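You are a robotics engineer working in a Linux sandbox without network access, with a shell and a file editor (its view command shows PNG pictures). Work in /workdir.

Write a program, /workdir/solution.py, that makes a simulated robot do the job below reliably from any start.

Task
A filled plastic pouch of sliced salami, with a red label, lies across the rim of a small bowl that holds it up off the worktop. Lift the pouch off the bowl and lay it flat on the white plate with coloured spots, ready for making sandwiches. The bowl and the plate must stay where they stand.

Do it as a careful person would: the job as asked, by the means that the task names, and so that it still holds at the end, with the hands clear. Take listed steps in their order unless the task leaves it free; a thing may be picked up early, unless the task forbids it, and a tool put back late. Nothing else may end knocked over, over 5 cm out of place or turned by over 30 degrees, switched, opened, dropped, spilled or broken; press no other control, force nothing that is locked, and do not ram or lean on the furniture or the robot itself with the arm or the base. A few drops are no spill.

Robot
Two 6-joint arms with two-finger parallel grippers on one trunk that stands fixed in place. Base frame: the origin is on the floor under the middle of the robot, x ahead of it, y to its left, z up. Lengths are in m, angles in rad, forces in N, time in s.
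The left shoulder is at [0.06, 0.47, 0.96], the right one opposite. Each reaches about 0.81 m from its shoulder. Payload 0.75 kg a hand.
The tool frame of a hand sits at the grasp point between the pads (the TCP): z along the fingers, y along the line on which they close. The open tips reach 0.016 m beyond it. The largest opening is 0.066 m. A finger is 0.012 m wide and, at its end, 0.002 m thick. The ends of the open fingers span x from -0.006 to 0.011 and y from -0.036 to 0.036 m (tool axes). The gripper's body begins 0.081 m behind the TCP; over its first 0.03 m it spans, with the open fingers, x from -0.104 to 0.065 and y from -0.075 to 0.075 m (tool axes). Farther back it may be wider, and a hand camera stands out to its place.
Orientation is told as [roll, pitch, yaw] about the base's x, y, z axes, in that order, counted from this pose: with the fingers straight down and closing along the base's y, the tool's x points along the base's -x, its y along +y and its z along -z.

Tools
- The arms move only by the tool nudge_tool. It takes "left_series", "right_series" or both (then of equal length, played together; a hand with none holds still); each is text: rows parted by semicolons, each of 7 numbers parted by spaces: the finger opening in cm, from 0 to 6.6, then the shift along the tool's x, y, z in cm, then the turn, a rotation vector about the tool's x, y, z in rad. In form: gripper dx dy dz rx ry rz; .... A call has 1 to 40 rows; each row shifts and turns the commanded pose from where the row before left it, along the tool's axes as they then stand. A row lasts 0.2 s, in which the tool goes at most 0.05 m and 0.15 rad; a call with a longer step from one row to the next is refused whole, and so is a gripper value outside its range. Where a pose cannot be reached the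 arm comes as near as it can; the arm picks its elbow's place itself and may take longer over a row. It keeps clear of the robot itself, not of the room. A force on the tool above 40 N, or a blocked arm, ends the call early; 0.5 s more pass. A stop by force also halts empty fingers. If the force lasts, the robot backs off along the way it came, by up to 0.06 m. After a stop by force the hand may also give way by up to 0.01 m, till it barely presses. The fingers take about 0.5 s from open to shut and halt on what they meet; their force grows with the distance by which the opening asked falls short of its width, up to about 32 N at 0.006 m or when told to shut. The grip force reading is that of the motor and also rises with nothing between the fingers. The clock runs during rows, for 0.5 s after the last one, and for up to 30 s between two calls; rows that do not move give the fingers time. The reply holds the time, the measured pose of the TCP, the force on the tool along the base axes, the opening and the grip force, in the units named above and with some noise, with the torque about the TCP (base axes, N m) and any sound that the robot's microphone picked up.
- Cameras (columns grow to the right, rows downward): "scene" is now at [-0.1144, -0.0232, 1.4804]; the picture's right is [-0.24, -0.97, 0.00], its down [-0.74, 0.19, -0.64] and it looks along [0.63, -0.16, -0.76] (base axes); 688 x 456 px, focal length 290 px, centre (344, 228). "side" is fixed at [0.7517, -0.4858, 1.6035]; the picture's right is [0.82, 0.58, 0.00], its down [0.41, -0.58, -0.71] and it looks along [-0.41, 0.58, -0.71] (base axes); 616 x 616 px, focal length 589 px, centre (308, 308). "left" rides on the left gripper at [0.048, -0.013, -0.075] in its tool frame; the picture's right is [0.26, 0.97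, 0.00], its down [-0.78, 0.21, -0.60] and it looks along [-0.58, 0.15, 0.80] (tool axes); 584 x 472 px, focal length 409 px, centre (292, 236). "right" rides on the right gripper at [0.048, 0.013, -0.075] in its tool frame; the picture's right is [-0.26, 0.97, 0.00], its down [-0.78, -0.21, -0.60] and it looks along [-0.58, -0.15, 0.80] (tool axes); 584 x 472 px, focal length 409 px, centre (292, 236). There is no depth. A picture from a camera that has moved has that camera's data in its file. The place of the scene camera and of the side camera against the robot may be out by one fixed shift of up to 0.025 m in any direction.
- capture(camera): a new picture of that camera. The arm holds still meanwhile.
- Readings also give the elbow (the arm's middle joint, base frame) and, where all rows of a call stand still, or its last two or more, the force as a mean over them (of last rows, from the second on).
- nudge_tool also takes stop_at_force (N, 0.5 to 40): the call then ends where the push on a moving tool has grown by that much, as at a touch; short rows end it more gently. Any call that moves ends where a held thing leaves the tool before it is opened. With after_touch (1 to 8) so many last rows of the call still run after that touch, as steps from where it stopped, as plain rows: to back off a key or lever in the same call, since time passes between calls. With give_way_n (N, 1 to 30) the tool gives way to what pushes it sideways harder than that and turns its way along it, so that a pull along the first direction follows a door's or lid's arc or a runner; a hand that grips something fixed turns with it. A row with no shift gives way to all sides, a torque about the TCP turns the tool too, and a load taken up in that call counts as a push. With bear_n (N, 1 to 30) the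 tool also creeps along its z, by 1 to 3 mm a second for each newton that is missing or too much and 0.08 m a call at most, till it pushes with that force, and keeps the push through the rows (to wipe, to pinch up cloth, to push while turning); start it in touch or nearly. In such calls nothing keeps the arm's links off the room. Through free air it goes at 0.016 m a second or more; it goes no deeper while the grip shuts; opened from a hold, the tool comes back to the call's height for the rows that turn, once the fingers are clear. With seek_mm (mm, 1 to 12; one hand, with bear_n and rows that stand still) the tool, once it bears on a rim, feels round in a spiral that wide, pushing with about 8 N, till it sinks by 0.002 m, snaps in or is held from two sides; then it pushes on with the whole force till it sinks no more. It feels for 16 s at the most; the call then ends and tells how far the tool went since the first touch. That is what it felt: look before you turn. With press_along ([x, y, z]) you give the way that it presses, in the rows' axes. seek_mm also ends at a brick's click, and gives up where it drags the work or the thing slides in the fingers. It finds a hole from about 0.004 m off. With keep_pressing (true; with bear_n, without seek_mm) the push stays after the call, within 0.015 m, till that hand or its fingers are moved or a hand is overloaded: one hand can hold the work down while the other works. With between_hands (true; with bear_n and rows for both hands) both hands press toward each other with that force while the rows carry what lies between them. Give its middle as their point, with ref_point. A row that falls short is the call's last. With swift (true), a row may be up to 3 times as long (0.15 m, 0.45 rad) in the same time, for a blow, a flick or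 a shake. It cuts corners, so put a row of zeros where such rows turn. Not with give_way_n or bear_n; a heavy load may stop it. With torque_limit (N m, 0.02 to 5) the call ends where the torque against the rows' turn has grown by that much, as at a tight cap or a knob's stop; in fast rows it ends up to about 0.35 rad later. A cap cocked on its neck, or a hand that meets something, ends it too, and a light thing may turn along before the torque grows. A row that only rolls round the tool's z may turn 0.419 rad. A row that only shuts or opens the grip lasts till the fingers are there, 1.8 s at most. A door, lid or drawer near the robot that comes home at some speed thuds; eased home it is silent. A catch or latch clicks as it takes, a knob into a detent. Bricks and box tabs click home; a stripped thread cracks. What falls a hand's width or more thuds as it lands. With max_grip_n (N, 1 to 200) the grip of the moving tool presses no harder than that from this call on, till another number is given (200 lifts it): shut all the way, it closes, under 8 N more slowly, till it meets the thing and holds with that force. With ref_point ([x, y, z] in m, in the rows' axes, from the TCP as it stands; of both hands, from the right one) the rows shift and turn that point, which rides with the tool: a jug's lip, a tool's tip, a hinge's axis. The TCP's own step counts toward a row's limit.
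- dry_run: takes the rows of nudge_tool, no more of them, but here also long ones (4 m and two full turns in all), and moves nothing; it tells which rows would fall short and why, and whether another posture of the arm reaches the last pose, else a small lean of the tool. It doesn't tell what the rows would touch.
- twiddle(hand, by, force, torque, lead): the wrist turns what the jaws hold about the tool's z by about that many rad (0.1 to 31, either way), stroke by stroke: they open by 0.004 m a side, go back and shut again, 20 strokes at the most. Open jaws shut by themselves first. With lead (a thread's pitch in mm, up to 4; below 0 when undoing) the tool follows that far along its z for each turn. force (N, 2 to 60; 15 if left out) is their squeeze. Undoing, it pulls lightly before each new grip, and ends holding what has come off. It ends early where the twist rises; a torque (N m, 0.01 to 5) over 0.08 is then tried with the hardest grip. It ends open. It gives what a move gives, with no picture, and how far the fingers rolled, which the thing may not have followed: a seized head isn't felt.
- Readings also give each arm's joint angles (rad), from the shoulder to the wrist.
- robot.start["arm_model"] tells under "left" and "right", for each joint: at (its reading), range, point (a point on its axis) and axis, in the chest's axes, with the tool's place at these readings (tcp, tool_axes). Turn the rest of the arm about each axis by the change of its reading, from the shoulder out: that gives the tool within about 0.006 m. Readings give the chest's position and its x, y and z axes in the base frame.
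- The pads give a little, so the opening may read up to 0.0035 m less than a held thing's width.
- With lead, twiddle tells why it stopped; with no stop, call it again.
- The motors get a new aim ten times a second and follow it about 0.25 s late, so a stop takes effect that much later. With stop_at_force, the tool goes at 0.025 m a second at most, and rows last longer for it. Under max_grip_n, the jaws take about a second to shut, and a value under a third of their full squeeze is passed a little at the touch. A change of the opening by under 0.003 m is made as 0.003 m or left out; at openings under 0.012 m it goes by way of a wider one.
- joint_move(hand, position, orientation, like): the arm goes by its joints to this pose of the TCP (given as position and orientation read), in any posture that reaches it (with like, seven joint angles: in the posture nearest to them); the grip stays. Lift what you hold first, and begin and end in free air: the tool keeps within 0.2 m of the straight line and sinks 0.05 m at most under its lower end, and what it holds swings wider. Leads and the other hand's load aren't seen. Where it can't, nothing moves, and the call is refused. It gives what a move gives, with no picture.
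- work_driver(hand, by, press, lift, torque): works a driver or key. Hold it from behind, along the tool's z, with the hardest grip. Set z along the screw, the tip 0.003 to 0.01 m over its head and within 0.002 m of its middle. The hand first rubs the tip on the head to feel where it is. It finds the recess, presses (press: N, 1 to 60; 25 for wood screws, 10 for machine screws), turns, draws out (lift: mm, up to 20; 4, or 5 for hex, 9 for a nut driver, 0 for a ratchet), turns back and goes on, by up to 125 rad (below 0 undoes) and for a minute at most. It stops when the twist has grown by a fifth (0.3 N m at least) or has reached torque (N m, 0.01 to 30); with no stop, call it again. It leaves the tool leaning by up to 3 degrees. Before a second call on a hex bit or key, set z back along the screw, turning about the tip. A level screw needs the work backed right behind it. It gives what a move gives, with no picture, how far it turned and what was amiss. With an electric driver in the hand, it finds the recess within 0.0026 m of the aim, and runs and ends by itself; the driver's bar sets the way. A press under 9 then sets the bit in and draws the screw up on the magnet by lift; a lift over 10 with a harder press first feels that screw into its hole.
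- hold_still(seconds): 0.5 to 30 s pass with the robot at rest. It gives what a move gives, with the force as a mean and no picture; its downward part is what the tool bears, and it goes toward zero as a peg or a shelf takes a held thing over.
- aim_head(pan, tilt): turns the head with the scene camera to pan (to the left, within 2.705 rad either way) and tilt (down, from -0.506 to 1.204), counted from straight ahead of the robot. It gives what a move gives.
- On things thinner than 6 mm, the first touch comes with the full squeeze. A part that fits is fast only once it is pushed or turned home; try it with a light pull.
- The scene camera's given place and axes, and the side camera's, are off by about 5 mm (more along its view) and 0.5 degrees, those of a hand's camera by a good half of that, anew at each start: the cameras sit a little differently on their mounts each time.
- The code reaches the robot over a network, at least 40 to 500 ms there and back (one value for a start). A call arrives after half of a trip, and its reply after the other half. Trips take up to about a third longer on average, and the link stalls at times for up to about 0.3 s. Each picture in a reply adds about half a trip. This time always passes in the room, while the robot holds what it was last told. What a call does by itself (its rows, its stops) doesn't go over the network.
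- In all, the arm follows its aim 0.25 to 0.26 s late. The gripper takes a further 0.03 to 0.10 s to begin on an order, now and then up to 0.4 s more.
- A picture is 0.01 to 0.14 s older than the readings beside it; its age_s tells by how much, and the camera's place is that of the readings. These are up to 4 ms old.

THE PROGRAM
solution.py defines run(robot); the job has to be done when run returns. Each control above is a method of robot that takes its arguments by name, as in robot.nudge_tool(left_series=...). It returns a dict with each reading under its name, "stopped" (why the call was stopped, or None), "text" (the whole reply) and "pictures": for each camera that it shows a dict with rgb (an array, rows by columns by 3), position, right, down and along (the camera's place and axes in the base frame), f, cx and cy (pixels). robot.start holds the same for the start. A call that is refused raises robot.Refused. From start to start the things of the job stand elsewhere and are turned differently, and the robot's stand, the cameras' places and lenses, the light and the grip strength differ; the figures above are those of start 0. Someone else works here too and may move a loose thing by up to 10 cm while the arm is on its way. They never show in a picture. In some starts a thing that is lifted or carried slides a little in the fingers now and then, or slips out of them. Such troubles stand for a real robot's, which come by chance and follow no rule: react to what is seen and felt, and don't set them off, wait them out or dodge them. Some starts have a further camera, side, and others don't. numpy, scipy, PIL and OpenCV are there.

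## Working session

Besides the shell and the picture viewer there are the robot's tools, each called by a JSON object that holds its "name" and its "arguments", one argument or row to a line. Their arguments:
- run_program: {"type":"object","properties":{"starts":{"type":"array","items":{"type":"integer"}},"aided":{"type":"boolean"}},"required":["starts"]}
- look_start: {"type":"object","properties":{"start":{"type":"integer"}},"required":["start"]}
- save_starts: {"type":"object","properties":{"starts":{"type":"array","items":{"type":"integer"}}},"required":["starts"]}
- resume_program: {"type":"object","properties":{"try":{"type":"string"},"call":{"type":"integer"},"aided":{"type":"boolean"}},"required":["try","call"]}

Start 0 reads:
time: 0.0
left_position: [0.3257, 0.7218, 1.1018]
left_orientation: [-0.025, 0.026, 0.0]
left_wrist_force: [-0.7, -0.2, -1.4]
left_ft_torque: [0.06, 0.0, 0.01]
left_gripper_width: 0.0659
left_grip_force: 0.1
left_joint angles: [-0.759, 0.058, 0.0, 1.363, 0.0, 1.758, -0.759]
left_elbow: [0.1159, 0.5229, 1.256]
right_position: [0.2664, -0.1155, 1.0702]
right_orientation: [-0.011, 0.005, 0.0]
right_wrist_force: [-1.4, 0.9, -0.2]
right_ft_torque: [0.0, -0.01, 0.01]
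right_gripper_width: 0.0659
right_grip_force: 0.1
right_joint angles: [1.044, 0.185, 0.0, 1.299, 0.0, 1.669, 1.044]
right_elbow: [0.1169, -0.372, 1.2441]
chest position: [0.0001, -0.0001, 0.9602]
chest axes: [[1.0, -0.0002, 0.0], [0.0002, 1.0, 0.0], [0.0, 0.0, 1.0]]
head pan, tilt: [-0.246, 0.871]
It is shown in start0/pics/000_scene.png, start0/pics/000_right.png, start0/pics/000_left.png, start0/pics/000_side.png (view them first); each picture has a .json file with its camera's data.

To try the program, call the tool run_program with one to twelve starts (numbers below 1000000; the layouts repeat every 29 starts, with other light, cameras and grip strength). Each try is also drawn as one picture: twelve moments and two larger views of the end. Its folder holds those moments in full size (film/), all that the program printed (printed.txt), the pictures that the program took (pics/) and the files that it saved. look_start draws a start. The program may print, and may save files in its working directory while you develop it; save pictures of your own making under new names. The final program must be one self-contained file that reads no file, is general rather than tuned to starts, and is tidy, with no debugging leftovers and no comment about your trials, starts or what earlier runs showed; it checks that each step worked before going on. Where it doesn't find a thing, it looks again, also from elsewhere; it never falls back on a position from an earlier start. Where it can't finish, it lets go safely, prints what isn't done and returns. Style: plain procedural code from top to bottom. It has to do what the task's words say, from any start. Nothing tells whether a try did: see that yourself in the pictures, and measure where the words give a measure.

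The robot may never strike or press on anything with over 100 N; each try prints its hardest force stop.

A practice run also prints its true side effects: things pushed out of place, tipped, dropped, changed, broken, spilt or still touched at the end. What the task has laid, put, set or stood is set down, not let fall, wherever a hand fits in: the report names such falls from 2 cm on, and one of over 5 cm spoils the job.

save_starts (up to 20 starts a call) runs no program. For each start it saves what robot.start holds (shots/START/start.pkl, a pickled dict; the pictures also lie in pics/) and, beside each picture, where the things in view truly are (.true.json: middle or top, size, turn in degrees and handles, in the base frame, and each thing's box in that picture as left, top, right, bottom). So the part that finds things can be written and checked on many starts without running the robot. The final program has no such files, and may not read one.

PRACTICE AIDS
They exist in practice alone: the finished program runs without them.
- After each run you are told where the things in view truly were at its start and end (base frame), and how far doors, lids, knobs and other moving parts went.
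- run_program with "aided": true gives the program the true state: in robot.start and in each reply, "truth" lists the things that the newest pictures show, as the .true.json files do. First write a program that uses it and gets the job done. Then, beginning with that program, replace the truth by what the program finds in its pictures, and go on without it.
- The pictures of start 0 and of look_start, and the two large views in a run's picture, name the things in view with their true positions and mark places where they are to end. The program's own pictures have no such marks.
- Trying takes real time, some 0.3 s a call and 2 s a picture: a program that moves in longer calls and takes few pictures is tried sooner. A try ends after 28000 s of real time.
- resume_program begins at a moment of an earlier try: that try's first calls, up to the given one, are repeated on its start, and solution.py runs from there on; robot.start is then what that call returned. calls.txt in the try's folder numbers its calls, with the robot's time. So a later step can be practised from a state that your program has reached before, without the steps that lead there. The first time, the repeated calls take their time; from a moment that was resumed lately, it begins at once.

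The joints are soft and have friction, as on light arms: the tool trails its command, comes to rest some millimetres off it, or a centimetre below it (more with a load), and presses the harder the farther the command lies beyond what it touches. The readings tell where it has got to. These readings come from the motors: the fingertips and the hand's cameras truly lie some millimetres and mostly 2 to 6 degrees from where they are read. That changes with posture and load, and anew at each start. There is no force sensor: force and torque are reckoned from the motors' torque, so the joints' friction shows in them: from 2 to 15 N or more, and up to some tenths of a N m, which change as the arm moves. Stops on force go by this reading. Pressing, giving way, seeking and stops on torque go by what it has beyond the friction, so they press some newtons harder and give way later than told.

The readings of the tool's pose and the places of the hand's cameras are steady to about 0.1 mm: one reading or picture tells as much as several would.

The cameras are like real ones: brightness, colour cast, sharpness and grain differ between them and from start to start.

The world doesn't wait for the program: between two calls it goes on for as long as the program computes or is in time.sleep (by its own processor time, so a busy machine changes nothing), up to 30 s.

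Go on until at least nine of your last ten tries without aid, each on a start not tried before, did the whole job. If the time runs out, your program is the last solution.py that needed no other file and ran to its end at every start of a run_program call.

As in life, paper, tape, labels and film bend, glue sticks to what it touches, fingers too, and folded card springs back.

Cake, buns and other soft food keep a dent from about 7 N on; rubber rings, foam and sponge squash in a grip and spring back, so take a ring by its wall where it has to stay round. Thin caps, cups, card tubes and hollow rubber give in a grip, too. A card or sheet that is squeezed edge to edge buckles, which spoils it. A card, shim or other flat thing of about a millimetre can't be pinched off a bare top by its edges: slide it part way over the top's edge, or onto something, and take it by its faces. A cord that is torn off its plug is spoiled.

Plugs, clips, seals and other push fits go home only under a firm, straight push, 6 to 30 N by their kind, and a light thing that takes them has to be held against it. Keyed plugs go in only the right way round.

```bash
cd /workdir; ls -laR . | head -50; cat start0/pics/*.json; nproc; python3 -c "import sys, numpy, scipy, cv2; print(sys.version, numpy.__version__, scipy.__version__, cv2.__version__)"
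```

```text
.:
total 16
drwxr-xr-x  4 agent agent 4096 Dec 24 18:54 .
drwxr-xr-x 22 root  root  4096 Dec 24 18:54 ..
drwxr-xr-x  2 agent agent 4096 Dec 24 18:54 pics
drwxr-xr-x  3 agent agent 4096 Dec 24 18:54 start0

./pics:
total 8
drwxr-xr-x 2 agent agent 4096 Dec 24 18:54 .
drwxr-xr-x 4 agent agent 4096 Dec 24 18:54 ..

./start0:
total 12
drwxr-xr-x 3 agent agent 4096 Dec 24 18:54 .
drwxr-xr-x 4 agent agent 4096 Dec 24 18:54 ..
drwxr-xr-x 2 agent agent 4096 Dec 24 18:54 pics

./start0/pics:
total 1720
drwxr-xr-x 2 agent agent   4096 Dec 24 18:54 .
drwxr-xr-x 3 agent agent   4096 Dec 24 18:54 ..
-rw-r--r-- 1 agent agent    197 Jan  1  1970 000_left.json
-rw-r--r-- 1 agent agent 346537 Jan  1  1970 000_left.png
-rw-r--r-- 1 agent agent    200 Jan  1  1970 000_right.json
-rw-r--r-- 1 agent agent 337380 Jan  1  1970 000_right.png
-rw-r--r-- 1 agent agent    199 Jan  1  1970 000_scene.json
-rw-r--r-- 1 agent agent 484506 Jan  1  1970 000_scene.png
-rw-r--r-- 1 agent agent    195 Jan  1  1970 000_side.json
-rw-r--r-- 1 agent agent 558023 Jan  1  1970 000_side.png
{"position": [0.2786, 0.7106, 1.1778], "right": [-0.2558, 0.9666, -0.0173], "down": [0.791, 0.2196, 0.571], "along": [0.5557, 0.1324, -0.8208], "f": 408.6, "cx": 292.0, "cy": 236.0, "age_s": 0.021}{"position": [0.2183, -0.1021, 1.1452], "right": [0.257, 0.9663, -0.0123], "down": [0.7787, -0.1995, 0.5948], "along": [0.5724, -0.1625, -0.8037], "f": 408.6, "cx": 292.0, "cy": 236.0, "age_s": 0.028}{"position": [-0.1144, -0.0232, 1.4804], "right": [-0.2431, -0.97, 0.0], "down": [-0.7417, 0.1859, -0.6445], "along": [0.6252, -0.1567, -0.7646], "f": 290.0, "cx": 344.0, "cy": 228.0, "age_s": 0.028}{"position": [0.7517, -0.4858, 1.6035], "right": [0.8166, 0.5772, 0.0], "down": [0.4086, -0.578, -0.7064], "along": [-0.4078,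 0.5768, -0.7078], "f": 589.2, "cx": 308.0, "cy": 308.0, "age_s": 0.1}2
3.13.15 (main, Aug  5 2026, 12:25:43) [GCC 15.3.0] 2.3.5 1.16.1 4.12.0
```

View /workdir/start0/pics/000_scene.png

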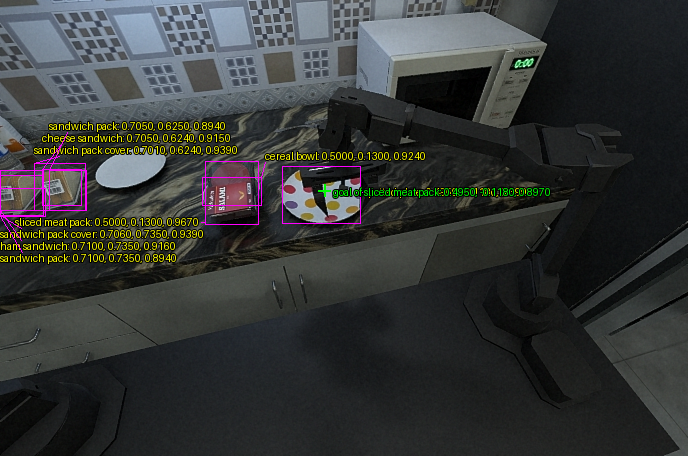

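View /workdir/start0/pics/000_right.png

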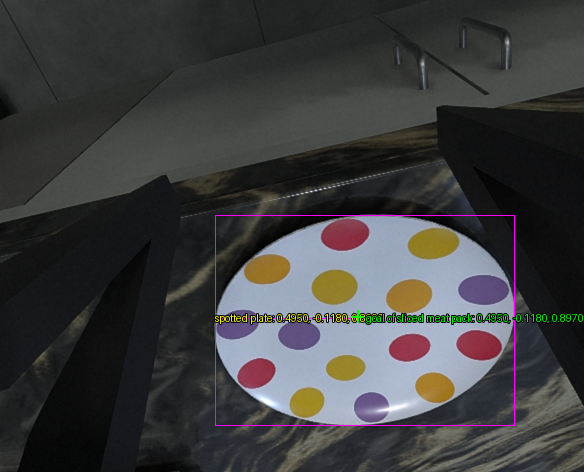

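View /workdir/start0/pics/000_left.png

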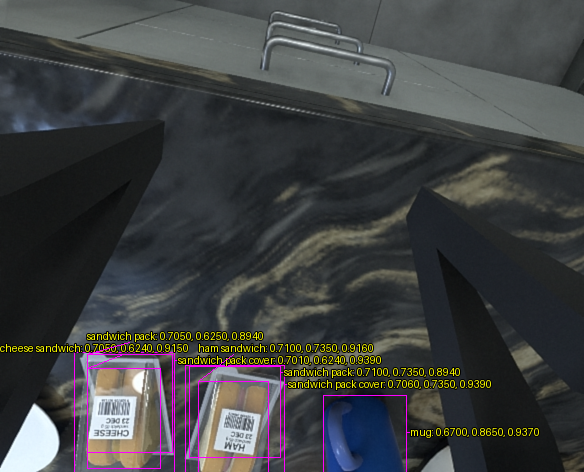

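View /workdir/start0/pics/000_side.png

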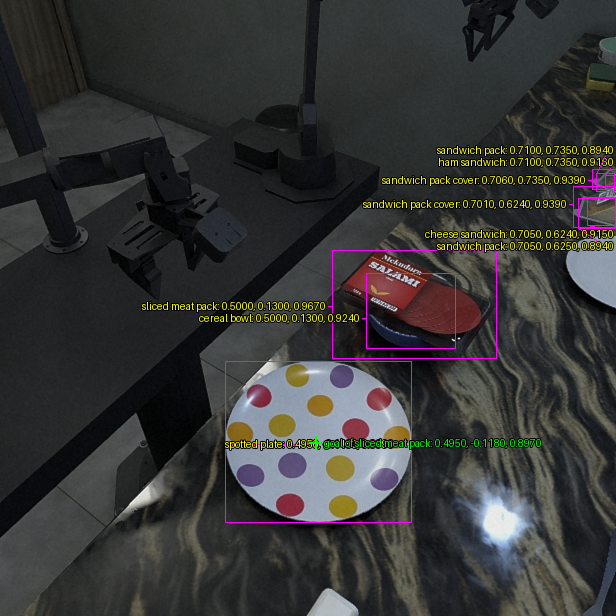

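{"name": "save_starts", "arguments": {
  "starts": [0,1,2,3,4,5,6,7,8,9,10,11,12,13,14,15,16,17,18,19]
}}

```text
shots/0: start.pkl, pics/000_scene.true.json, pics/000_right.true.json, pics/000_left.true.json, pics/000_side.true.json
shots/1: start.pkl, pics/000_scene.true.json, pics/000_right.true.json, pics/000_left.true.json, pics/000_side.true.json
shots/2: start.pkl, pics/000_scene.true.json, pics/000_right.true.json, pics/000_left.true.json, pics/000_side.true.json
shots/3: start.pkl, pics/000_scene.true.json, pics/000_right.true.json, pics/000_left.true.json, pics/000_side.true.json
shots/4: start.pkl, pics/000_scene.true.json, pics/000_right.true.json, pics/000_left.true.json, pics/000_side.true.json
shots/5: start.pkl, pics/000_scene.true.json, pics/000_right.true.json, pics/000_left.true.json, pics/000_side.true.json
shots/6: start.pkl, pics/000_scene.true.json, pics/000_right.true.json, pics/000_left.true.json, pics/000_side.true.json
shots/7: start.pkl, pics/000_scene.true.json, pics/000_right.true.json, pics/000_left.true.json, pics/000_side.true.json
shots/8: start.pkl, pics/000_scene.true.json, pics/000_right.true.json, pics/000_left.true.json, pics/000_side.true.json
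shots/9: start.pkl, pics/000_scene.true.json, pics/000_right.true.json, pics/000_left.true.json, pics/000_side.true.json
shots/10: start.pkl, pics/000_scene.true.json, pics/000_right.true.json, pics/000_left.true.json, pics/000_side.true.json
shots/11: start.pkl, pics/000_scene.true.json, pics/000_right.true.json, pics/000_left.true.json, pics/000_side.true.json
shots/12: start.pkl, pics/000_scene.true.json, pics/000_right.true.json, pics/000_left.true.json, pics/000_side.true.json
shots/13: start.pkl, pics/000_scene.true.json, pics/000_right.true.json, pics/000_left.true.json, pics/000_side.true.json
shots/14: start.pkl, pics/000_scene.true.json, pics/000_right.true.json, pics/000_left.true.json, pics/000_side.true.json
shots/15: start.pkl, pics/000_scene.true.json, pics/000_right.true.json, pics/000_left.true.json, pics/000_side.true.json
shots/16: start.pkl, pics/000_scene.true.json, pics/000_right.true.json, pics/000_left.true.json, pics/000_side.true.json
shots/17: start.pkl, pics/000_scene.true.json, pics/000_right.true.json, pics/000_left.true.json, pics/000_side.true.json
shots/18: start.pkl, pics/000_scene.true.json, pics/000_right.true.json, pics/000_left.true.json, pics/000_side.true.json
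shots/19: start.pkl, pics/000_scene.true.json, pics/000_right.true.json, pics/000_left.true.json, pics/000_side.true.json
```

```bash
cd /workdir; ls shots/0 shots/0/pics; cat shots/0/pics/000_scene.true.json; python3 -c "
import pickle
s=pickle.load(open('shots/0/start.pkl','rb'))
for k,v in s.items():
    if k=='pictures':
        for c,p in v.items(): print(c,{a:(b.shape if a=='rgb' else b) for a,b in p.items()})
    else: print(k,':',v)
"
```

```text
shots/0:
pics
start.pkl

shots/0/pics:
000_left.json
000_left.png
000_left.true.json
000_right.json
000_right.png
000_right.true.json
000_scene.json
000_scene.png
000_scene.true.json
000_side.json
000_side.png
000_side.true.json
{"time_s": 0.0, "things": [{"name": "sliced meat pack", "centre": [0.5, 0.13, 0.967], "size": [0.215, 0.125, 0.018], "yaw": 0.0, "tilt": 0, "foot_top_z": [0.958, 0.976], "box": [205, 161, 258, 224]}, {"name": "spotted plate", "centre": [0.495, -0.118, 0.899], "size": [0.25, 0.246, 0.019], "yaw": -89.0, "tilt": 0, "foot_top_z": [0.89, 0.909], "box": [282, 166, 360, 223]}, {"name": "cereal bowl", "centre": [0.5, 0.13, 0.924], "size": [0.15, 0.148, 0.068], "yaw": -90.0, "tilt": 0, "foot_top_z": [0.89, 0.958], "box": [202, 177, 261, 205]}, {"name": "sandwich pack cover", "centre": [0.706, 0.735, 0.939], "size": [0.076, 0.176, 0.08], "yaw": -96.0, "tilt": 0, "foot_top_z": [0.899, 0.979], "box": [0, 170, 43, 215]}, {"name": "mug", "centre": [0.67, 0.865, 0.937], "size": [0.116, 0.078, 0.095], "yaw": -140.0, "tilt": 0, "foot_top_z": [0.89, 0.985], "handles": [[0.629, 0.83, 0.945]]}, {"name": "sandwich pack cover", "centre": [0.701, 0.624, 0.939], "size": [0.076, 0.176, 0.08], "yaw": -82.0, "tilt": 0, "foot_top_z": [0.899, 0.979], "box": [34, 163, 85, 210]}, {"name": "ham sandwich", "centre": [0.71, 0.735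, 0.916], "corners": [[0.775, 0.752, 0.9], [0.649, 0.766, 0.899], [0.644, 0.717, 0.899], [0.769, 0.704, 0.899]], "top_z": 0.955, "box": [0, 175, 43, 210]}, {"name": "cheese sandwich", "centre": [0.705, 0.624, 0.915], "corners": [[0.771, 0.61, 0.9], [0.764, 0.657, 0.899], [0.639, 0.639, 0.899], [0.645, 0.592, 0.899]], "top_z": 0.956, "box": [42, 169, 81, 205]}, {"name": "sandwich pack", "centre": [0.71, 0.735, 0.894], "size": [0.07, 0.162, 0.009], "yaw": -96.0, "tilt": 0, "foot_top_z": [0.89, 0.899], "box": [0, 188, 45, 216]}, {"name": "sandwich pack", "centre": [0.705, 0.625, 0.894], "size": [0.07, 0.162, 0.009], "yaw": -82.0, "tilt": 0, "foot_top_z": [0.89, 0.899], "box": [49, 170, 86, 210]}]}stopped : None
text : time: 0.0
left_position: [0.3257, 0.7218, 1.1018]
left_orientation: [-0.025, 0.026, 0.0]
left_wrist_force: [-0.7, -0.2, -1.4]
left_ft_torque: [0.06, 0.0, 0.01]
left_gripper_width: 0.0659
left_grip_force: 0.1
left_joint angles: [-0.759, 0.058, 0.0, 1.363, 0.0, 1.758, -0.759]
left_elbow: [0.1159, 0.5229, 1.256]
right_position: [0.2664, -0.1155, 1.0702]
right_orientation: [-0.011, 0.005, 0.0]
right_wrist_force: [-1.4, 0.9, -0.2]
right_ft_torque: [0.0, -0.01, 0.01]
right_gripper_width: 0.0659
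right_grip_force: 0.1
right_joint angles: [1.044, 0.185, 0.0, 1.299, 0.0, 1.669, 1.044]
right_elbow: [0.1169, -0.372, 1.2441]
chest position: [0.0001, -0.0001, 0.9602]
chest axes: [[1.0, -0.0002, 0.0], [0.0002, 1.0, 0.0], [0.0, 0.0, 1.0]]
head pan, tilt: [-0.246, 0.871]
time : 0.0
left_position : [0.3257, 0.7218, 1.1018]
left_orientation : [-0.025, 0.026, 0.0]
left_wrist_force : [-0.7, -0.2, -1.4]
left_ft_torque : [0.06, 0.0, 0.01]
left_gripper_width : 0.0659
left_grip_force : 0.1
left_joint angles : [-0.759, 0.058, 0.0, 1.363, 0.0, 1.758, -0.759]
left_elbow : [0.1159, 0.5229, 1.256]
right_position : [0.2664, -0.1155, 1.0702]
right_orientation : [-0.011, 0.005, 0.0]
right_wrist_force : [-1.4, 0.9, -0.2]
right_ft_torque : [0.0, -0.01, 0.01]
right_gripper_width : 0.0659
right_grip_force : 0.1
right_joint angles : [1.044, 0.185, 0.0, 1.299, 0.0, 1.669, 1.044]
right_elbow : [0.1169, -0.372, 1.2441]
chest position : [0.0001, -0.0001, 0.9602]
chest axes : [[1.0, -0.0002, 0.0], [0.0002, 1.0, 0.0], [0.0, 0.0, 1.0]]
head pan, tilt : [-0.246, 0.871]
scene {'position': array([-0.1144, -0.0232,  1.4804]), 'right': array([-0.2431, -0.97  ,  0.    ]), 'down': array([-0.7417,  0.1859, -0.6445]), 'along': array([ 0.6252, -0.1567, -0.7646]), 'f': 290.0, 'cx': 344.0, 'cy': 228.0, 'age_s': 0.028, 'rgb': (456, 688, 3)}
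right {'position': array([ 0.2183, -0.1021,  1.1452]), 'right': array([ 0.257 ,  0.9663, -0.0123]), 'down': array([ 0.7787, -0.1995,  0.5948]), 'along': array([ 0.5724, -0.1625, -0.8037]), 'f': 408.6, 'cx': 292.0, 'cy': 236.0, 'age_s': 0.028, 'rgb': (472, 584, 3)}
left {'position': array([0.2786, 0.7106, 1.1778]), 'right': array([-0.2558,  0.9666, -0.0173]), 'down': array([0.791 , 0.2196, 0.571 ]), 'along': array([ 0.5557,  0.1324, -0.8208]), 'f': 408.6, 'cx': 292.0, 'cy': 236.0, 'age_s': 0.021, 'rgb': (472, 584, 3)}
side {'position': array([ 0.7517, -0.4858,  1.6035]), 'right': array([0.8166, 0.5772, 0.    ]), 'down': array([ 0.4086, -0.578 , -0.7064]), 'along': array([-0.4078,  0.5768, -0.7078]), 'f': 589.2, 'cx': 308.0, 'cy': 308.0, 'age_s': 0.1, 'rgb': (616, 616, 3)}
arm_model : {'left': {'at': [-0.75904, 0.05707, 0.0, 1.36275, -0.0007, 1.7579, -0.75887], 'range': [[-3.05433, 3.05433], [-1.81514, 1.22173], [0.0, 0.0], [0.03491, 3.10669], [-3.05433, 3.05433], [-1.8326, 2.19911], [-3.05433, 3.05433]], 'point': [[0.06, 0.47, -0.0481], [0.06, 0.47, 0.0], [0.06, 0.47, 0.0], [0.1156, 0.5227, 0.2961], [0.259, 0.6588, 0.3262], [0.3308, 0.7268, 0.3412], [0.328, 0.7243, 0.2366]], 'axis': [[0.0, 0.0, -1.0], [-0.6882, 0.7255, 0.0], [0.0, 0.0, 0.0], [-0.6882, 0.7255, 0.0], [-0.7173, -0.6804, -0.1504], [-0.6883, 0.7255, 0.0008], [0.0267, 0.0243, 0.9994]], 'slides': [False, False, False, False, False, False, False], 'tcp': [0.3255, 0.722, 0.1416], 'tool_axes': [[-0.9997, -0.0007, 0.0259], [-0.0013, 0.9997, -0.0242], [-0.0259, -0.0243, -0.9994]]}, 'right': {'at': [1.04406, 0.18518, 0.0, 1.2994, 0.00017, 1.66923, 1.04318], 'range': [[-3.05433, 3.05433], [-1.81514, 1.22173], [0.0, 0.0], [0.03491, 3.10669], [-3.05433, 3.05433], [-1.8326, 2.19911], [-3.05433, 3.05433]], 'point': [[0.06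, -0.47, -0.048], [0.06, -0.47, 0.0], [0.06, -0.47, 0.0], [0.1172, -0.3717, 0.2839], [0.2174, -0.1994, 0.3011], [0.2674, -0.1133, 0.3098], [0.2668, -0.1144, 0.205]], 'axis': [[0.0, 0.0, 1.0], [-0.8644, 0.5027, 0.0], [0.0, 0.0, 0.0], [-0.8644, 0.5027, 0.0], [0.5009, 0.8612, 0.0862], [-0.8645, 0.5027, 0.0001], [-0.0062, -0.0104, -0.9999]], 'slides': [False, False, False, False, False, False, False], 'tcp': [0.2663, -0.1154, 0.11], 'tool_axes': [[-1.0, 0.0, 0.0054], [-0.0001, 0.9999, -0.0104], [-0.0054, -0.0104, -0.9999]]}}
```

```bash
cd /workdir; mkdir -p dev view; cat > dev/summ.py <<'E'
import pickle, json, glob, numpy as np, sys
for s in sorted(int(p.split('/')[1]) for p in glob.glob('shots/*')):
    st=pickle.load(open(f'shots/{s}/start.pkl','rb'))
    th={}
    for f in glob.glob(f'shots/{s}/pics/*.true.json'):
        for t in json.load(open(f))['things']:
            th[(t['name'],tuple(t['centre']))]=t
    print('==',s,list(st['pictures']), 'chest',st['chest position'],'head',st['head pan, tilt'],'L',st['left_position'],'R',st['right_position'], 'scene',st['pictures']['scene']['position'],st['pictures']['scene']['f'], 'sh', st['arm_model']['left']['point'][1], st['arm_model']['right']['point'][1])
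    for (n,c),t in th.items():
        if n in('sliced meat pack','spotted plate','cereal bowl'): print('    ',n,c,t.get('size'),t.get('yaw'),t.get('tilt'),t.get('foot_top_z'))
    print('     others:',[(n,c[:2]) for (n,c) in th if n not in ('sliced meat pack','spotted plate','cereal bowl') and 'cover' not in n and not n.endswith('sandwich')])
E
python3 dev/summ.py
python3 - <<'E'
import pickle, numpy as np, cv2
for k in range(0,20,4):
    ims=[]
    for s in range(k,k+4):
        st=pickle.load(open(f'/workdir/shots/{s}/start.pkl','rb'))
        im=st['pictures']['scene']['rgb'][:,:,::-1].copy()
        cv2.putText(im,str(s),(10,440),0,1,(0,255,255),2)
        ims.append(im)
    cv2.imwrite(f'/workdir/view/scene_{k}.png',np.vstack([np.hstack(ims[:2]),np.hstack(ims[2:])]))
E
```

```text
== 0 ['scene', 'right', 'left', 'side'] chest [0.0001, -0.0001, 0.9602] head [-0.246, 0.871] L [0.3257, 0.7218, 1.1018] R [0.2664, -0.1155, 1.0702] scene [-0.1144 -0.0232  1.4804] 290.0 sh [0.06, 0.47, 0.0] [0.06, -0.47, 0.0]
     sliced meat pack (0.5, 0.13, 0.967) [0.215, 0.125, 0.018] 0.0 0 [0.958, 0.976]
     spotted plate (0.495, -0.118, 0.899) [0.25, 0.246, 0.019] -89.0 0 [0.89, 0.909]
     cereal bowl (0.5, 0.13, 0.924) [0.15, 0.148, 0.068] -90.0 0 [0.89, 0.958]
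     others: [('mug', (0.67, 0.865)), ('sandwich pack', (0.71, 0.735)), ('sandwich pack', (0.705, 0.625))]
== 1 ['scene', 'right', 'left', 'side'] chest [-0.0, -0.0, 0.96] head [-0.286, 0.66] L [0.3753, 0.6526, 1.0543] R [0.3524, -0.2259, 1.0713] scene [-0.1024 -0.0308  1.5021] 282.6 sh [0.06, 0.47, 0.0] [0.06, -0.47, 0.0]
     sliced meat pack (0.5, 0.03, 0.967) [0.215, 0.125, 0.018] 0.0 0 [0.958, 0.976]
     spotted plate (0.508, -0.261, 0.899) [0.25, 0.246, 0.019] 73.0 0 [0.89, 0.909]
     cereal bowl (0.5, 0.03, 0.924) [0.15, 0.148, 0.068] -90.0 0 [0.89, 0.958]
     others: [('mug', (0.67, 0.765)), ('sandwich pack', (0.71, 0.635)), ('sandwich pack', (0.705, 0.525)), ('top drawer', (0.547, 0.68))]
== 2 ['scene', 'right', 'left', 'side'] chest [0.0001, -0.0001, 0.96] head [-0.36, 0.717] L [0.3594, 0.6784, 1.0578] R [0.3475, -0.2326, 1.0708] scene [-0.108  -0.0371  1.4959] 350.4 sh [0.06, 0.47, 0.0] [0.06, -0.47, 0.0]
     sliced meat pack (0.4, 0.08, 0.967) [0.215, 0.125, 0.018] 0.0 0 [0.958, 0.976]
     spotted plate (0.505, -0.208, 0.899) [0.25, 0.246, 0.019] -152.0 0 [0.89, 0.909]
     cereal bowl (0.4, 0.08, 0.924) [0.15, 0.148, 0.068] -90.0 0 [0.89, 0.958]
     others: [('mug', (0.57, 0.815)), ('sandwich pack', (0.61, 0.685)), ('sandwich pack', (0.605, 0.575)), ('toaster browning dial', (0.582, 0.99)), ('still water bottle', (0.75, 0.78)), ('side plate', (0.65, 0.4)), ('tumbler', (0.77, 0.66)), ('microwave door', (0.575, -0.602))]
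== 3 ['scene', 'right', 'left', 'side'] chest [0.0002, 0.0001, 0.9598] head [-0.337, 0.937] L [0.3882, 0.6285, 1.0536] R [0.3136, -0.2772, 1.1389] scene [-0.1218 -0.0298  1.4743] 314.6 sh [0.06, 0.47, 0.0] [0.06, -0.47, 0.0]
     sliced meat pack (0.45, 0.03, 0.967) [0.215, 0.125, 0.018] 0.0 0 [0.958, 0.976]
     spotted plate (0.408, -0.295, 0.899) [0.25, 0.246, 0.019] 102.0 0 [0.89, 0.909]
     cereal bowl (0.45, 0.03, 0.924) [0.15, 0.148, 0.068] -90.0 0 [0.89, 0.958]
     others: [('mug', (0.62, 0.765)), ('sandwich pack', (0.66, 0.635)), ('sandwich pack', (0.655, 0.525)), ('toaster browning dial', (0.632, 0.94)), ('top drawer', (0.497, 0.68)), ('still water bottle', (0.8, 0.73)), ('side plate', (0.7, 0.35))]
== 4 ['scene', 'right', 'left', 'side'] chest [0.0, 0.0001, 0.96] head [-0.471, 0.693] L [0.3967, 0.4697, 1.1128] R [0.3677, -0.3294, 1.1176] scene [-0.1115 -0.0486  1.4984] 316.4 sh [0.06, 0.47, 0.0] [0.06, -0.47, 0.0]
     sliced meat pack (0.45, 0.03, 0.967) [0.215, 0.125, 0.018] 0.0 0 [0.958, 0.976]
     spotted plate (0.435, -0.389, 0.899) [0.25, 0.246, 0.019] 161.0 0 [0.89, 0.909]
     cereal bowl (0.45, 0.03, 0.924) [0.15, 0.148, 0.068] -90.0 0 [0.89, 0.958]
     others: [('sandwich pack', (0.655, 0.525)), ('sandwich pack', (0.66, 0.635)), ('side plate', (0.7, 0.35)), ('microwave door', (0.625, -0.652)), ('mug', (0.62, 0.765))]
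== 5 ['scene', 'right', 'left', 'side'] chest [-0.0001, 0.0003, 0.96] head [-0.047, 0.946] L [0.3535, 0.6862, 1.0586] R [0.3197, -0.1527, 1.0697] scene [-0.1175 -0.0041  1.4735] 323.5 sh [0.06, 0.47, 0.0] [0.06, -0.47, 0.0]
     sliced meat pack (0.45, 0.08, 0.967) [0.215, 0.125, 0.018] 0.0 0 [0.958, 0.976]
     spotted plate (0.522, -0.19, 0.899) [0.25, 0.246, 0.019] 151.0 0 [0.89, 0.909]
     cereal bowl (0.45, 0.08, 0.924) [0.15, 0.148, 0.068] -90.0 0 [0.89, 0.958]
     others: [('mug', (0.62, 0.815)), ('sandwich pack', (0.66, 0.685)), ('sandwich pack', (0.655, 0.575)), ('top drawer', (0.497, 0.73))]
== 6 ['scene', 'right', 'left', 'side'] chest [-0.0, 0.0, 0.9598] head [0.019, 0.92] L [0.3517, 0.6893, 1.0546] R [0.2999, -0.1897, 1.1304] scene [-0.1154  0.0017  1.4758] 289.4 sh [0.06, 0.47, 0.0] [0.06, -0.47, 0.0]
     sliced meat pack (0.45, 0.08, 0.967) [0.215, 0.125, 0.018] 0.0 0 [0.958, 0.976]
     spotted plate (0.424, -0.17, 0.899) [0.25, 0.246, 0.019] -107.0 0 [0.89, 0.909]
     cereal bowl (0.45, 0.08, 0.924) [0.15, 0.148, 0.068] -90.0 0 [0.89, 0.958]
     others: [('mug', (0.62, 0.815)), ('sandwich pack', (0.66, 0.685)), ('sandwich pack', (0.655, 0.575)), ('toaster browning dial', (0.632, 0.99)), ('top drawer', (0.497, 0.73))]
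== 7 ['scene', 'right', 'left', 'side'] chest [0.0, -0.0, 0.9599] head [-0.18, 0.768] L [0.3818, 0.6404, 1.0567] R [0.426, -0.3488, 1.0705] scene [-0.106  -0.0184  1.4907] 280.3 sh [0.06, 0.47, 0.0] [0.06, -0.47, 0.0]
     sliced meat pack (0.45, 0.08, 0.967) [0.215, 0.125, 0.018] 0.0 0 [0.958, 0.976]
     spotted plate (0.401, -0.307, 0.899) [0.25, 0.246, 0.019] 4.0 0 [0.89, 0.909]
     others: [('microwave door', (0.625, -0.602)), ('sandwich pack', (0.655, 0.575)), ('sandwich pack', (0.66, 0.685)), ('mug', (0.62, 0.815)), ('side plate', (0.7, 0.4)), ('top drawer', (0.497, 0.73)), ('lid', (0.8, 0.78)), ('still water bottle', (0.8, 0.78))]
== 8 ['scene', 'right', 'left', 'side'] chest [0.0002, 0.0001, 0.96] head [-0.284, 0.723] L [0.3767, 0.6503, 1.0547] R [0.3243, -0.2643, 1.1193] scene [-0.1057 -0.0295  1.4954] 339.4 sh [0.06, 0.47, 0.0] [0.06, -0.47, 0.0]
     sliced meat pack (0.5, 0.08, 0.967) [0.215, 0.125, 0.018] 0.0 0 [0.958, 0.976]
     spotted plate (0.47, -0.307, 0.899) [0.25, 0.246, 0.019] -61.0 0 [0.89, 0.909]
     cereal bowl (0.5, 0.08, 0.924) [0.15, 0.148, 0.068] -90.0 0 [0.89, 0.958]
     others: [('mug', (0.67, 0.815)), ('sandwich pack', (0.71, 0.685)), ('sandwich pack', (0.705, 0.575))]
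== 9 ['scene', 'right', 'left', 'side'] chest [-0.0001, 0.0, 0.9599] head [-0.284, 0.681] L [0.3692, 0.6635, 1.0556] R [0.3119, -0.1677, 1.0706] scene [-0.1035 -0.0302  1.4998] 293.5 sh [0.06, 0.47, 0.0] [0.06, -0.47, 0.0]
     sliced meat pack (0.45, 0.03, 0.967) [0.215, 0.125, 0.018] 0.0 0 [0.958, 0.976]
     spotted plate (0.507, -0.213, 0.899) [0.25, 0.246, 0.019] -170.0 0 [0.89, 0.909]
     cereal bowl (0.45, 0.03, 0.924) [0.15, 0.148, 0.068] -90.0 0 [0.89, 0.958]
     others: [('mug', (0.62, 0.765)), ('sandwich pack', (0.66, 0.635)), ('sandwich pack', (0.655, 0.525)), ('top drawer', (0.497, 0.68)), ('still water bottle', (0.8, 0.73))]
== 10 ['scene', 'right', 'left', 'side'] chest [0.0001, -0.0, 0.9599] head [-0.316, 0.798] L [0.3665, 0.6692, 1.0812] R [0.3081, -0.1746, 1.1169] scene [-0.1113 -0.0313  1.4876] 265.1 sh [0.06, 0.47, 0.0] [0.06, -0.47, 0.0]
     sliced meat pack (0.45, 0.08, 0.967) [0.215, 0.125, 0.018] 0.0 0 [0.958, 0.976]
     spotted plate (0.418, -0.23, 0.899) [0.25, 0.246, 0.019] 27.0 0 [0.89, 0.909]
     cereal bowl (0.45, 0.08, 0.924) [0.15, 0.148, 0.068] -90.0 0 [0.89, 0.958]
     others: [('mug', (0.62, 0.815)), ('sandwich pack', (0.66, 0.685)), ('sandwich pack', (0.655, 0.575))]
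== 11 ['scene', 'right', 'left', 'side'] chest [0.0001, -0.0, 0.9601] head [-0.335, 0.92] L [0.3186, 0.1542, 1.0696] R [0.2733, -0.096, 1.0696] scene [-0.1204 -0.0301  1.4758] 326.0 sh [0.06, 0.47, 0.0] [0.06, -0.47, 0.0]
     sliced meat pack (0.4, 0.13, 0.967) [0.215, 0.125, 0.018] 0.0 0 [0.958, 0.976]
     spotted plate (0.367, -0.146, 0.899) [0.25, 0.246, 0.019] 74.0 0 [0.89, 0.909]
     cereal bowl (0.4, 0.13, 0.924) [0.15, 0.148, 0.068] -90.0 0 [0.89, 0.958]
     others: []
== 12 ['scene', 'right', 'left', 'side'] chest [-0.0001, -0.0001, 0.96] head [-0.028, 0.883] L [0.3789, 0.6457, 1.055] R [0.3313, -0.2562, 1.1056] scene [-0.1124 -0.0027  1.4793] 322.7 sh [0.06, 0.47, 0.0] [0.06, -0.47, 0.0]
     sliced meat pack (0.5, 0.08, 0.967) [0.215, 0.125, 0.018] 0.0 0 [0.958, 0.976]
     spotted plate (0.462, -0.321, 0.899) [0.25, 0.246, 0.019] 178.0 0 [0.89, 0.909]
     cereal bowl (0.5, 0.08, 0.924) [0.15, 0.148, 0.068] -90.0 0 [0.89, 0.958]
     others: [('mug', (0.67, 0.815)), ('sandwich pack', (0.71, 0.685)), ('sandwich pack', (0.705, 0.575))]
== 13 ['scene', 'right', 'left', 'side'] chest [0.0001, 0.0001, 0.96] head [-0.298, 0.791] L [0.3309, 0.7134, 1.0581] R [0.3168, -0.1585, 1.071] scene [-0.1103 -0.0297  1.4884] 319.4 sh [0.06, 0.47, 0.0] [0.06, -0.47, 0.0]
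     sliced meat pack (0.5, 0.13, 0.967) [0.215, 0.125, 0.018] 0.0 0 [0.958, 0.976]
     spotted plate (0.503, -0.147, 0.899) [0.25, 0.246, 0.019] 135.0 0 [0.89, 0.909]
     cereal bowl (0.5, 0.13, 0.924) [0.15, 0.148, 0.068] -90.0 0 [0.89, 0.958]
     others: [('mug', (0.67, 0.865)), ('sandwich pack', (0.71, 0.735)), ('sandwich pack', (0.705, 0.625))]
== 14 ['scene', 'right', 'left', 'side'] chest [0.0001, 0.0, 0.96] head [-0.326, 0.707] L [0.3375, 0.7068, 1.056] R [0.3171, -0.1575, 1.07] scene [-0.1062 -0.034   1.4969] 303.6 sh [0.06, 0.47, 0.0] [0.06, -0.47, 0.0]
     sliced meat pack (0.4, 0.13, 0.967) [0.215, 0.125, 0.018] 0.0 0 [0.958, 0.976]
     spotted plate (0.491, -0.167, 0.899) [0.25, 0.246, 0.019] -146.0 0 [0.89, 0.909]
     cereal bowl (0.4, 0.13, 0.924) [0.15, 0.148, 0.068] -90.0 0 [0.89, 0.958]
     others: [('mug', (0.57, 0.865)), ('sandwich pack', (0.61, 0.735)), ('sandwich pack', (0.605, 0.625)), ('top drawer', (0.447, 0.78)), ('side plate', (0.65, 0.45)), ('still water bottle', (0.75, 0.83))]
== 15 ['scene', 'right', 'left', 'side'] chest [-0.0, 0.0, 0.9601] head [-0.148, 0.929] L [0.3597, 0.6773, 1.0557] R [0.2986, -0.1911, 1.1185] scene [-0.117  -0.0135  1.475 ] 320.9 sh [0.06, 0.47, 0.0] [0.06, -0.47, 0.0]
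     sliced meat pack (0.45, 0.08, 0.967) [0.215, 0.125, 0.018] 0.0 0 [0.958, 0.976]
     spotted plate (0.576, -0.228, 0.899) [0.25, 0.246, 0.019] 113.0 0 [0.89, 0.909]
     cereal bowl (0.45, 0.08, 0.924) [0.15, 0.148, 0.068] -90.0 0 [0.89, 0.958]
     others: [('mug', (0.62, 0.815)), ('sandwich pack', (0.66, 0.685)), ('sandwich pack', (0.655, 0.575)), ('toaster browning dial', (0.632, 0.99)), ('top drawer', (0.497, 0.73))]
== 16 ['scene', 'right', 'left', 'side'] chest [-0.0, -0.0, 0.9601] head [-0.286, 0.702] L [0.3264, 0.7208, 1.0948] R [0.2634, -0.1222, 1.1203] scene [-0.1047 -0.0301  1.4976] 310.1 sh [0.06, 0.47, 0.0] [0.06, -0.47, 0.0]
     sliced meat pack (0.5, 0.13, 0.967) [0.215, 0.125, 0.018] 0.0 0 [0.958, 0.976]
     spotted plate (0.507, -0.122, 0.899) [0.25, 0.246, 0.019] 68.0 0 [0.89, 0.909]
     cereal bowl (0.5, 0.13, 0.924) [0.15, 0.148, 0.068] -90.0 0 [0.89, 0.958]
     others: [('mug', (0.67, 0.865)), ('sandwich pack', (0.71, 0.735)), ('sandwich pack', (0.705, 0.625))]
== 17 ['scene', 'right', 'left', 'side'] chest [0.0001, 0.0, 0.9601] head [0.042, 0.881] L [0.3663, 0.6681, 1.0591] R [0.3069, -0.1767, 1.0711] scene [-0.1124  0.004   1.4794] 322.2 sh [0.06, 0.47, 0.0] [0.06, -0.47, 0.0]
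     sliced meat pack (0.4, 0.08, 0.967) [0.215, 0.125, 0.018] 0.0 0 [0.958, 0.976]
     spotted plate (0.487, -0.237, 0.899) [0.25, 0.246, 0.019] -170.0 0 [0.89, 0.909]
     cereal bowl (0.4, 0.08, 0.924) [0.15, 0.148, 0.068] -90.0 0 [0.89, 0.958]
     others: [('mug', (0.57, 0.815)), ('sandwich pack', (0.61, 0.685)), ('sandwich pack', (0.605, 0.575)), ('lid', (0.75, 0.78)), ('still water bottle', (0.75, 0.78)), ('toaster browning dial', (0.582, 0.99)), ('side plate', (0.65, 0.4)), ('tumbler', (0.77, 0.66)), ('top drawer', (0.447, 0.73))]
== 18 ['scene', 'right', 'left', 'side'] chest [0.0001, 0.0, 0.96] head [-0.12, 0.761] L [0.3279, 0.7186, 1.0789] R [0.2707, -0.1044, 1.0701] scene [-0.1046 -0.0122  1.4914] 298.5 sh [0.06, 0.47, 0.0] [0.06, -0.47, 0.0]
     sliced meat pack (0.45, 0.13, 0.967) [0.215, 0.125, 0.018] 0.0 0 [0.958, 0.976]
     spotted plate (0.477, -0.129, 0.899) [0.25, 0.246, 0.019] -151.0 0 [0.89, 0.909]
     cereal bowl (0.45, 0.13, 0.924) [0.15, 0.148, 0.068] -90.0 0 [0.89, 0.958]
     others: [('mug', (0.62, 0.865)), ('sandwich pack', (0.66, 0.735)), ('sandwich pack', (0.655, 0.625))]
== 19 ['scene', 'right', 'left', 'side'] chest [-0.0001, -0.0002, 0.9598] head [-0.244, 0.841] L [0.3544, 0.6842, 1.0603] R [0.3084, -0.1746, 1.119] scene [-0.1122 -0.0236  1.4833] 286.4 sh [0.06, 0.47, 0.0] [0.06, -0.47, 0.0]
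     sliced meat pack (0.45, 0.08, 0.967) [0.215, 0.125, 0.018] 0.0 0 [0.958, 0.976]
     spotted plate (0.573, -0.201, 0.899) [0.25, 0.246, 0.019] 88.0 0 [0.89, 0.909]
     cereal bowl (0.45, 0.08, 0.924) [0.15, 0.148, 0.068] -90.0 0 [0.89, 0.958]
     others: [('mug', (0.62, 0.815)), ('sandwich pack', (0.66, 0.685)), ('sandwich pack', (0.655, 0.575)), ('top drawer', (0.497, 0.73))]
```

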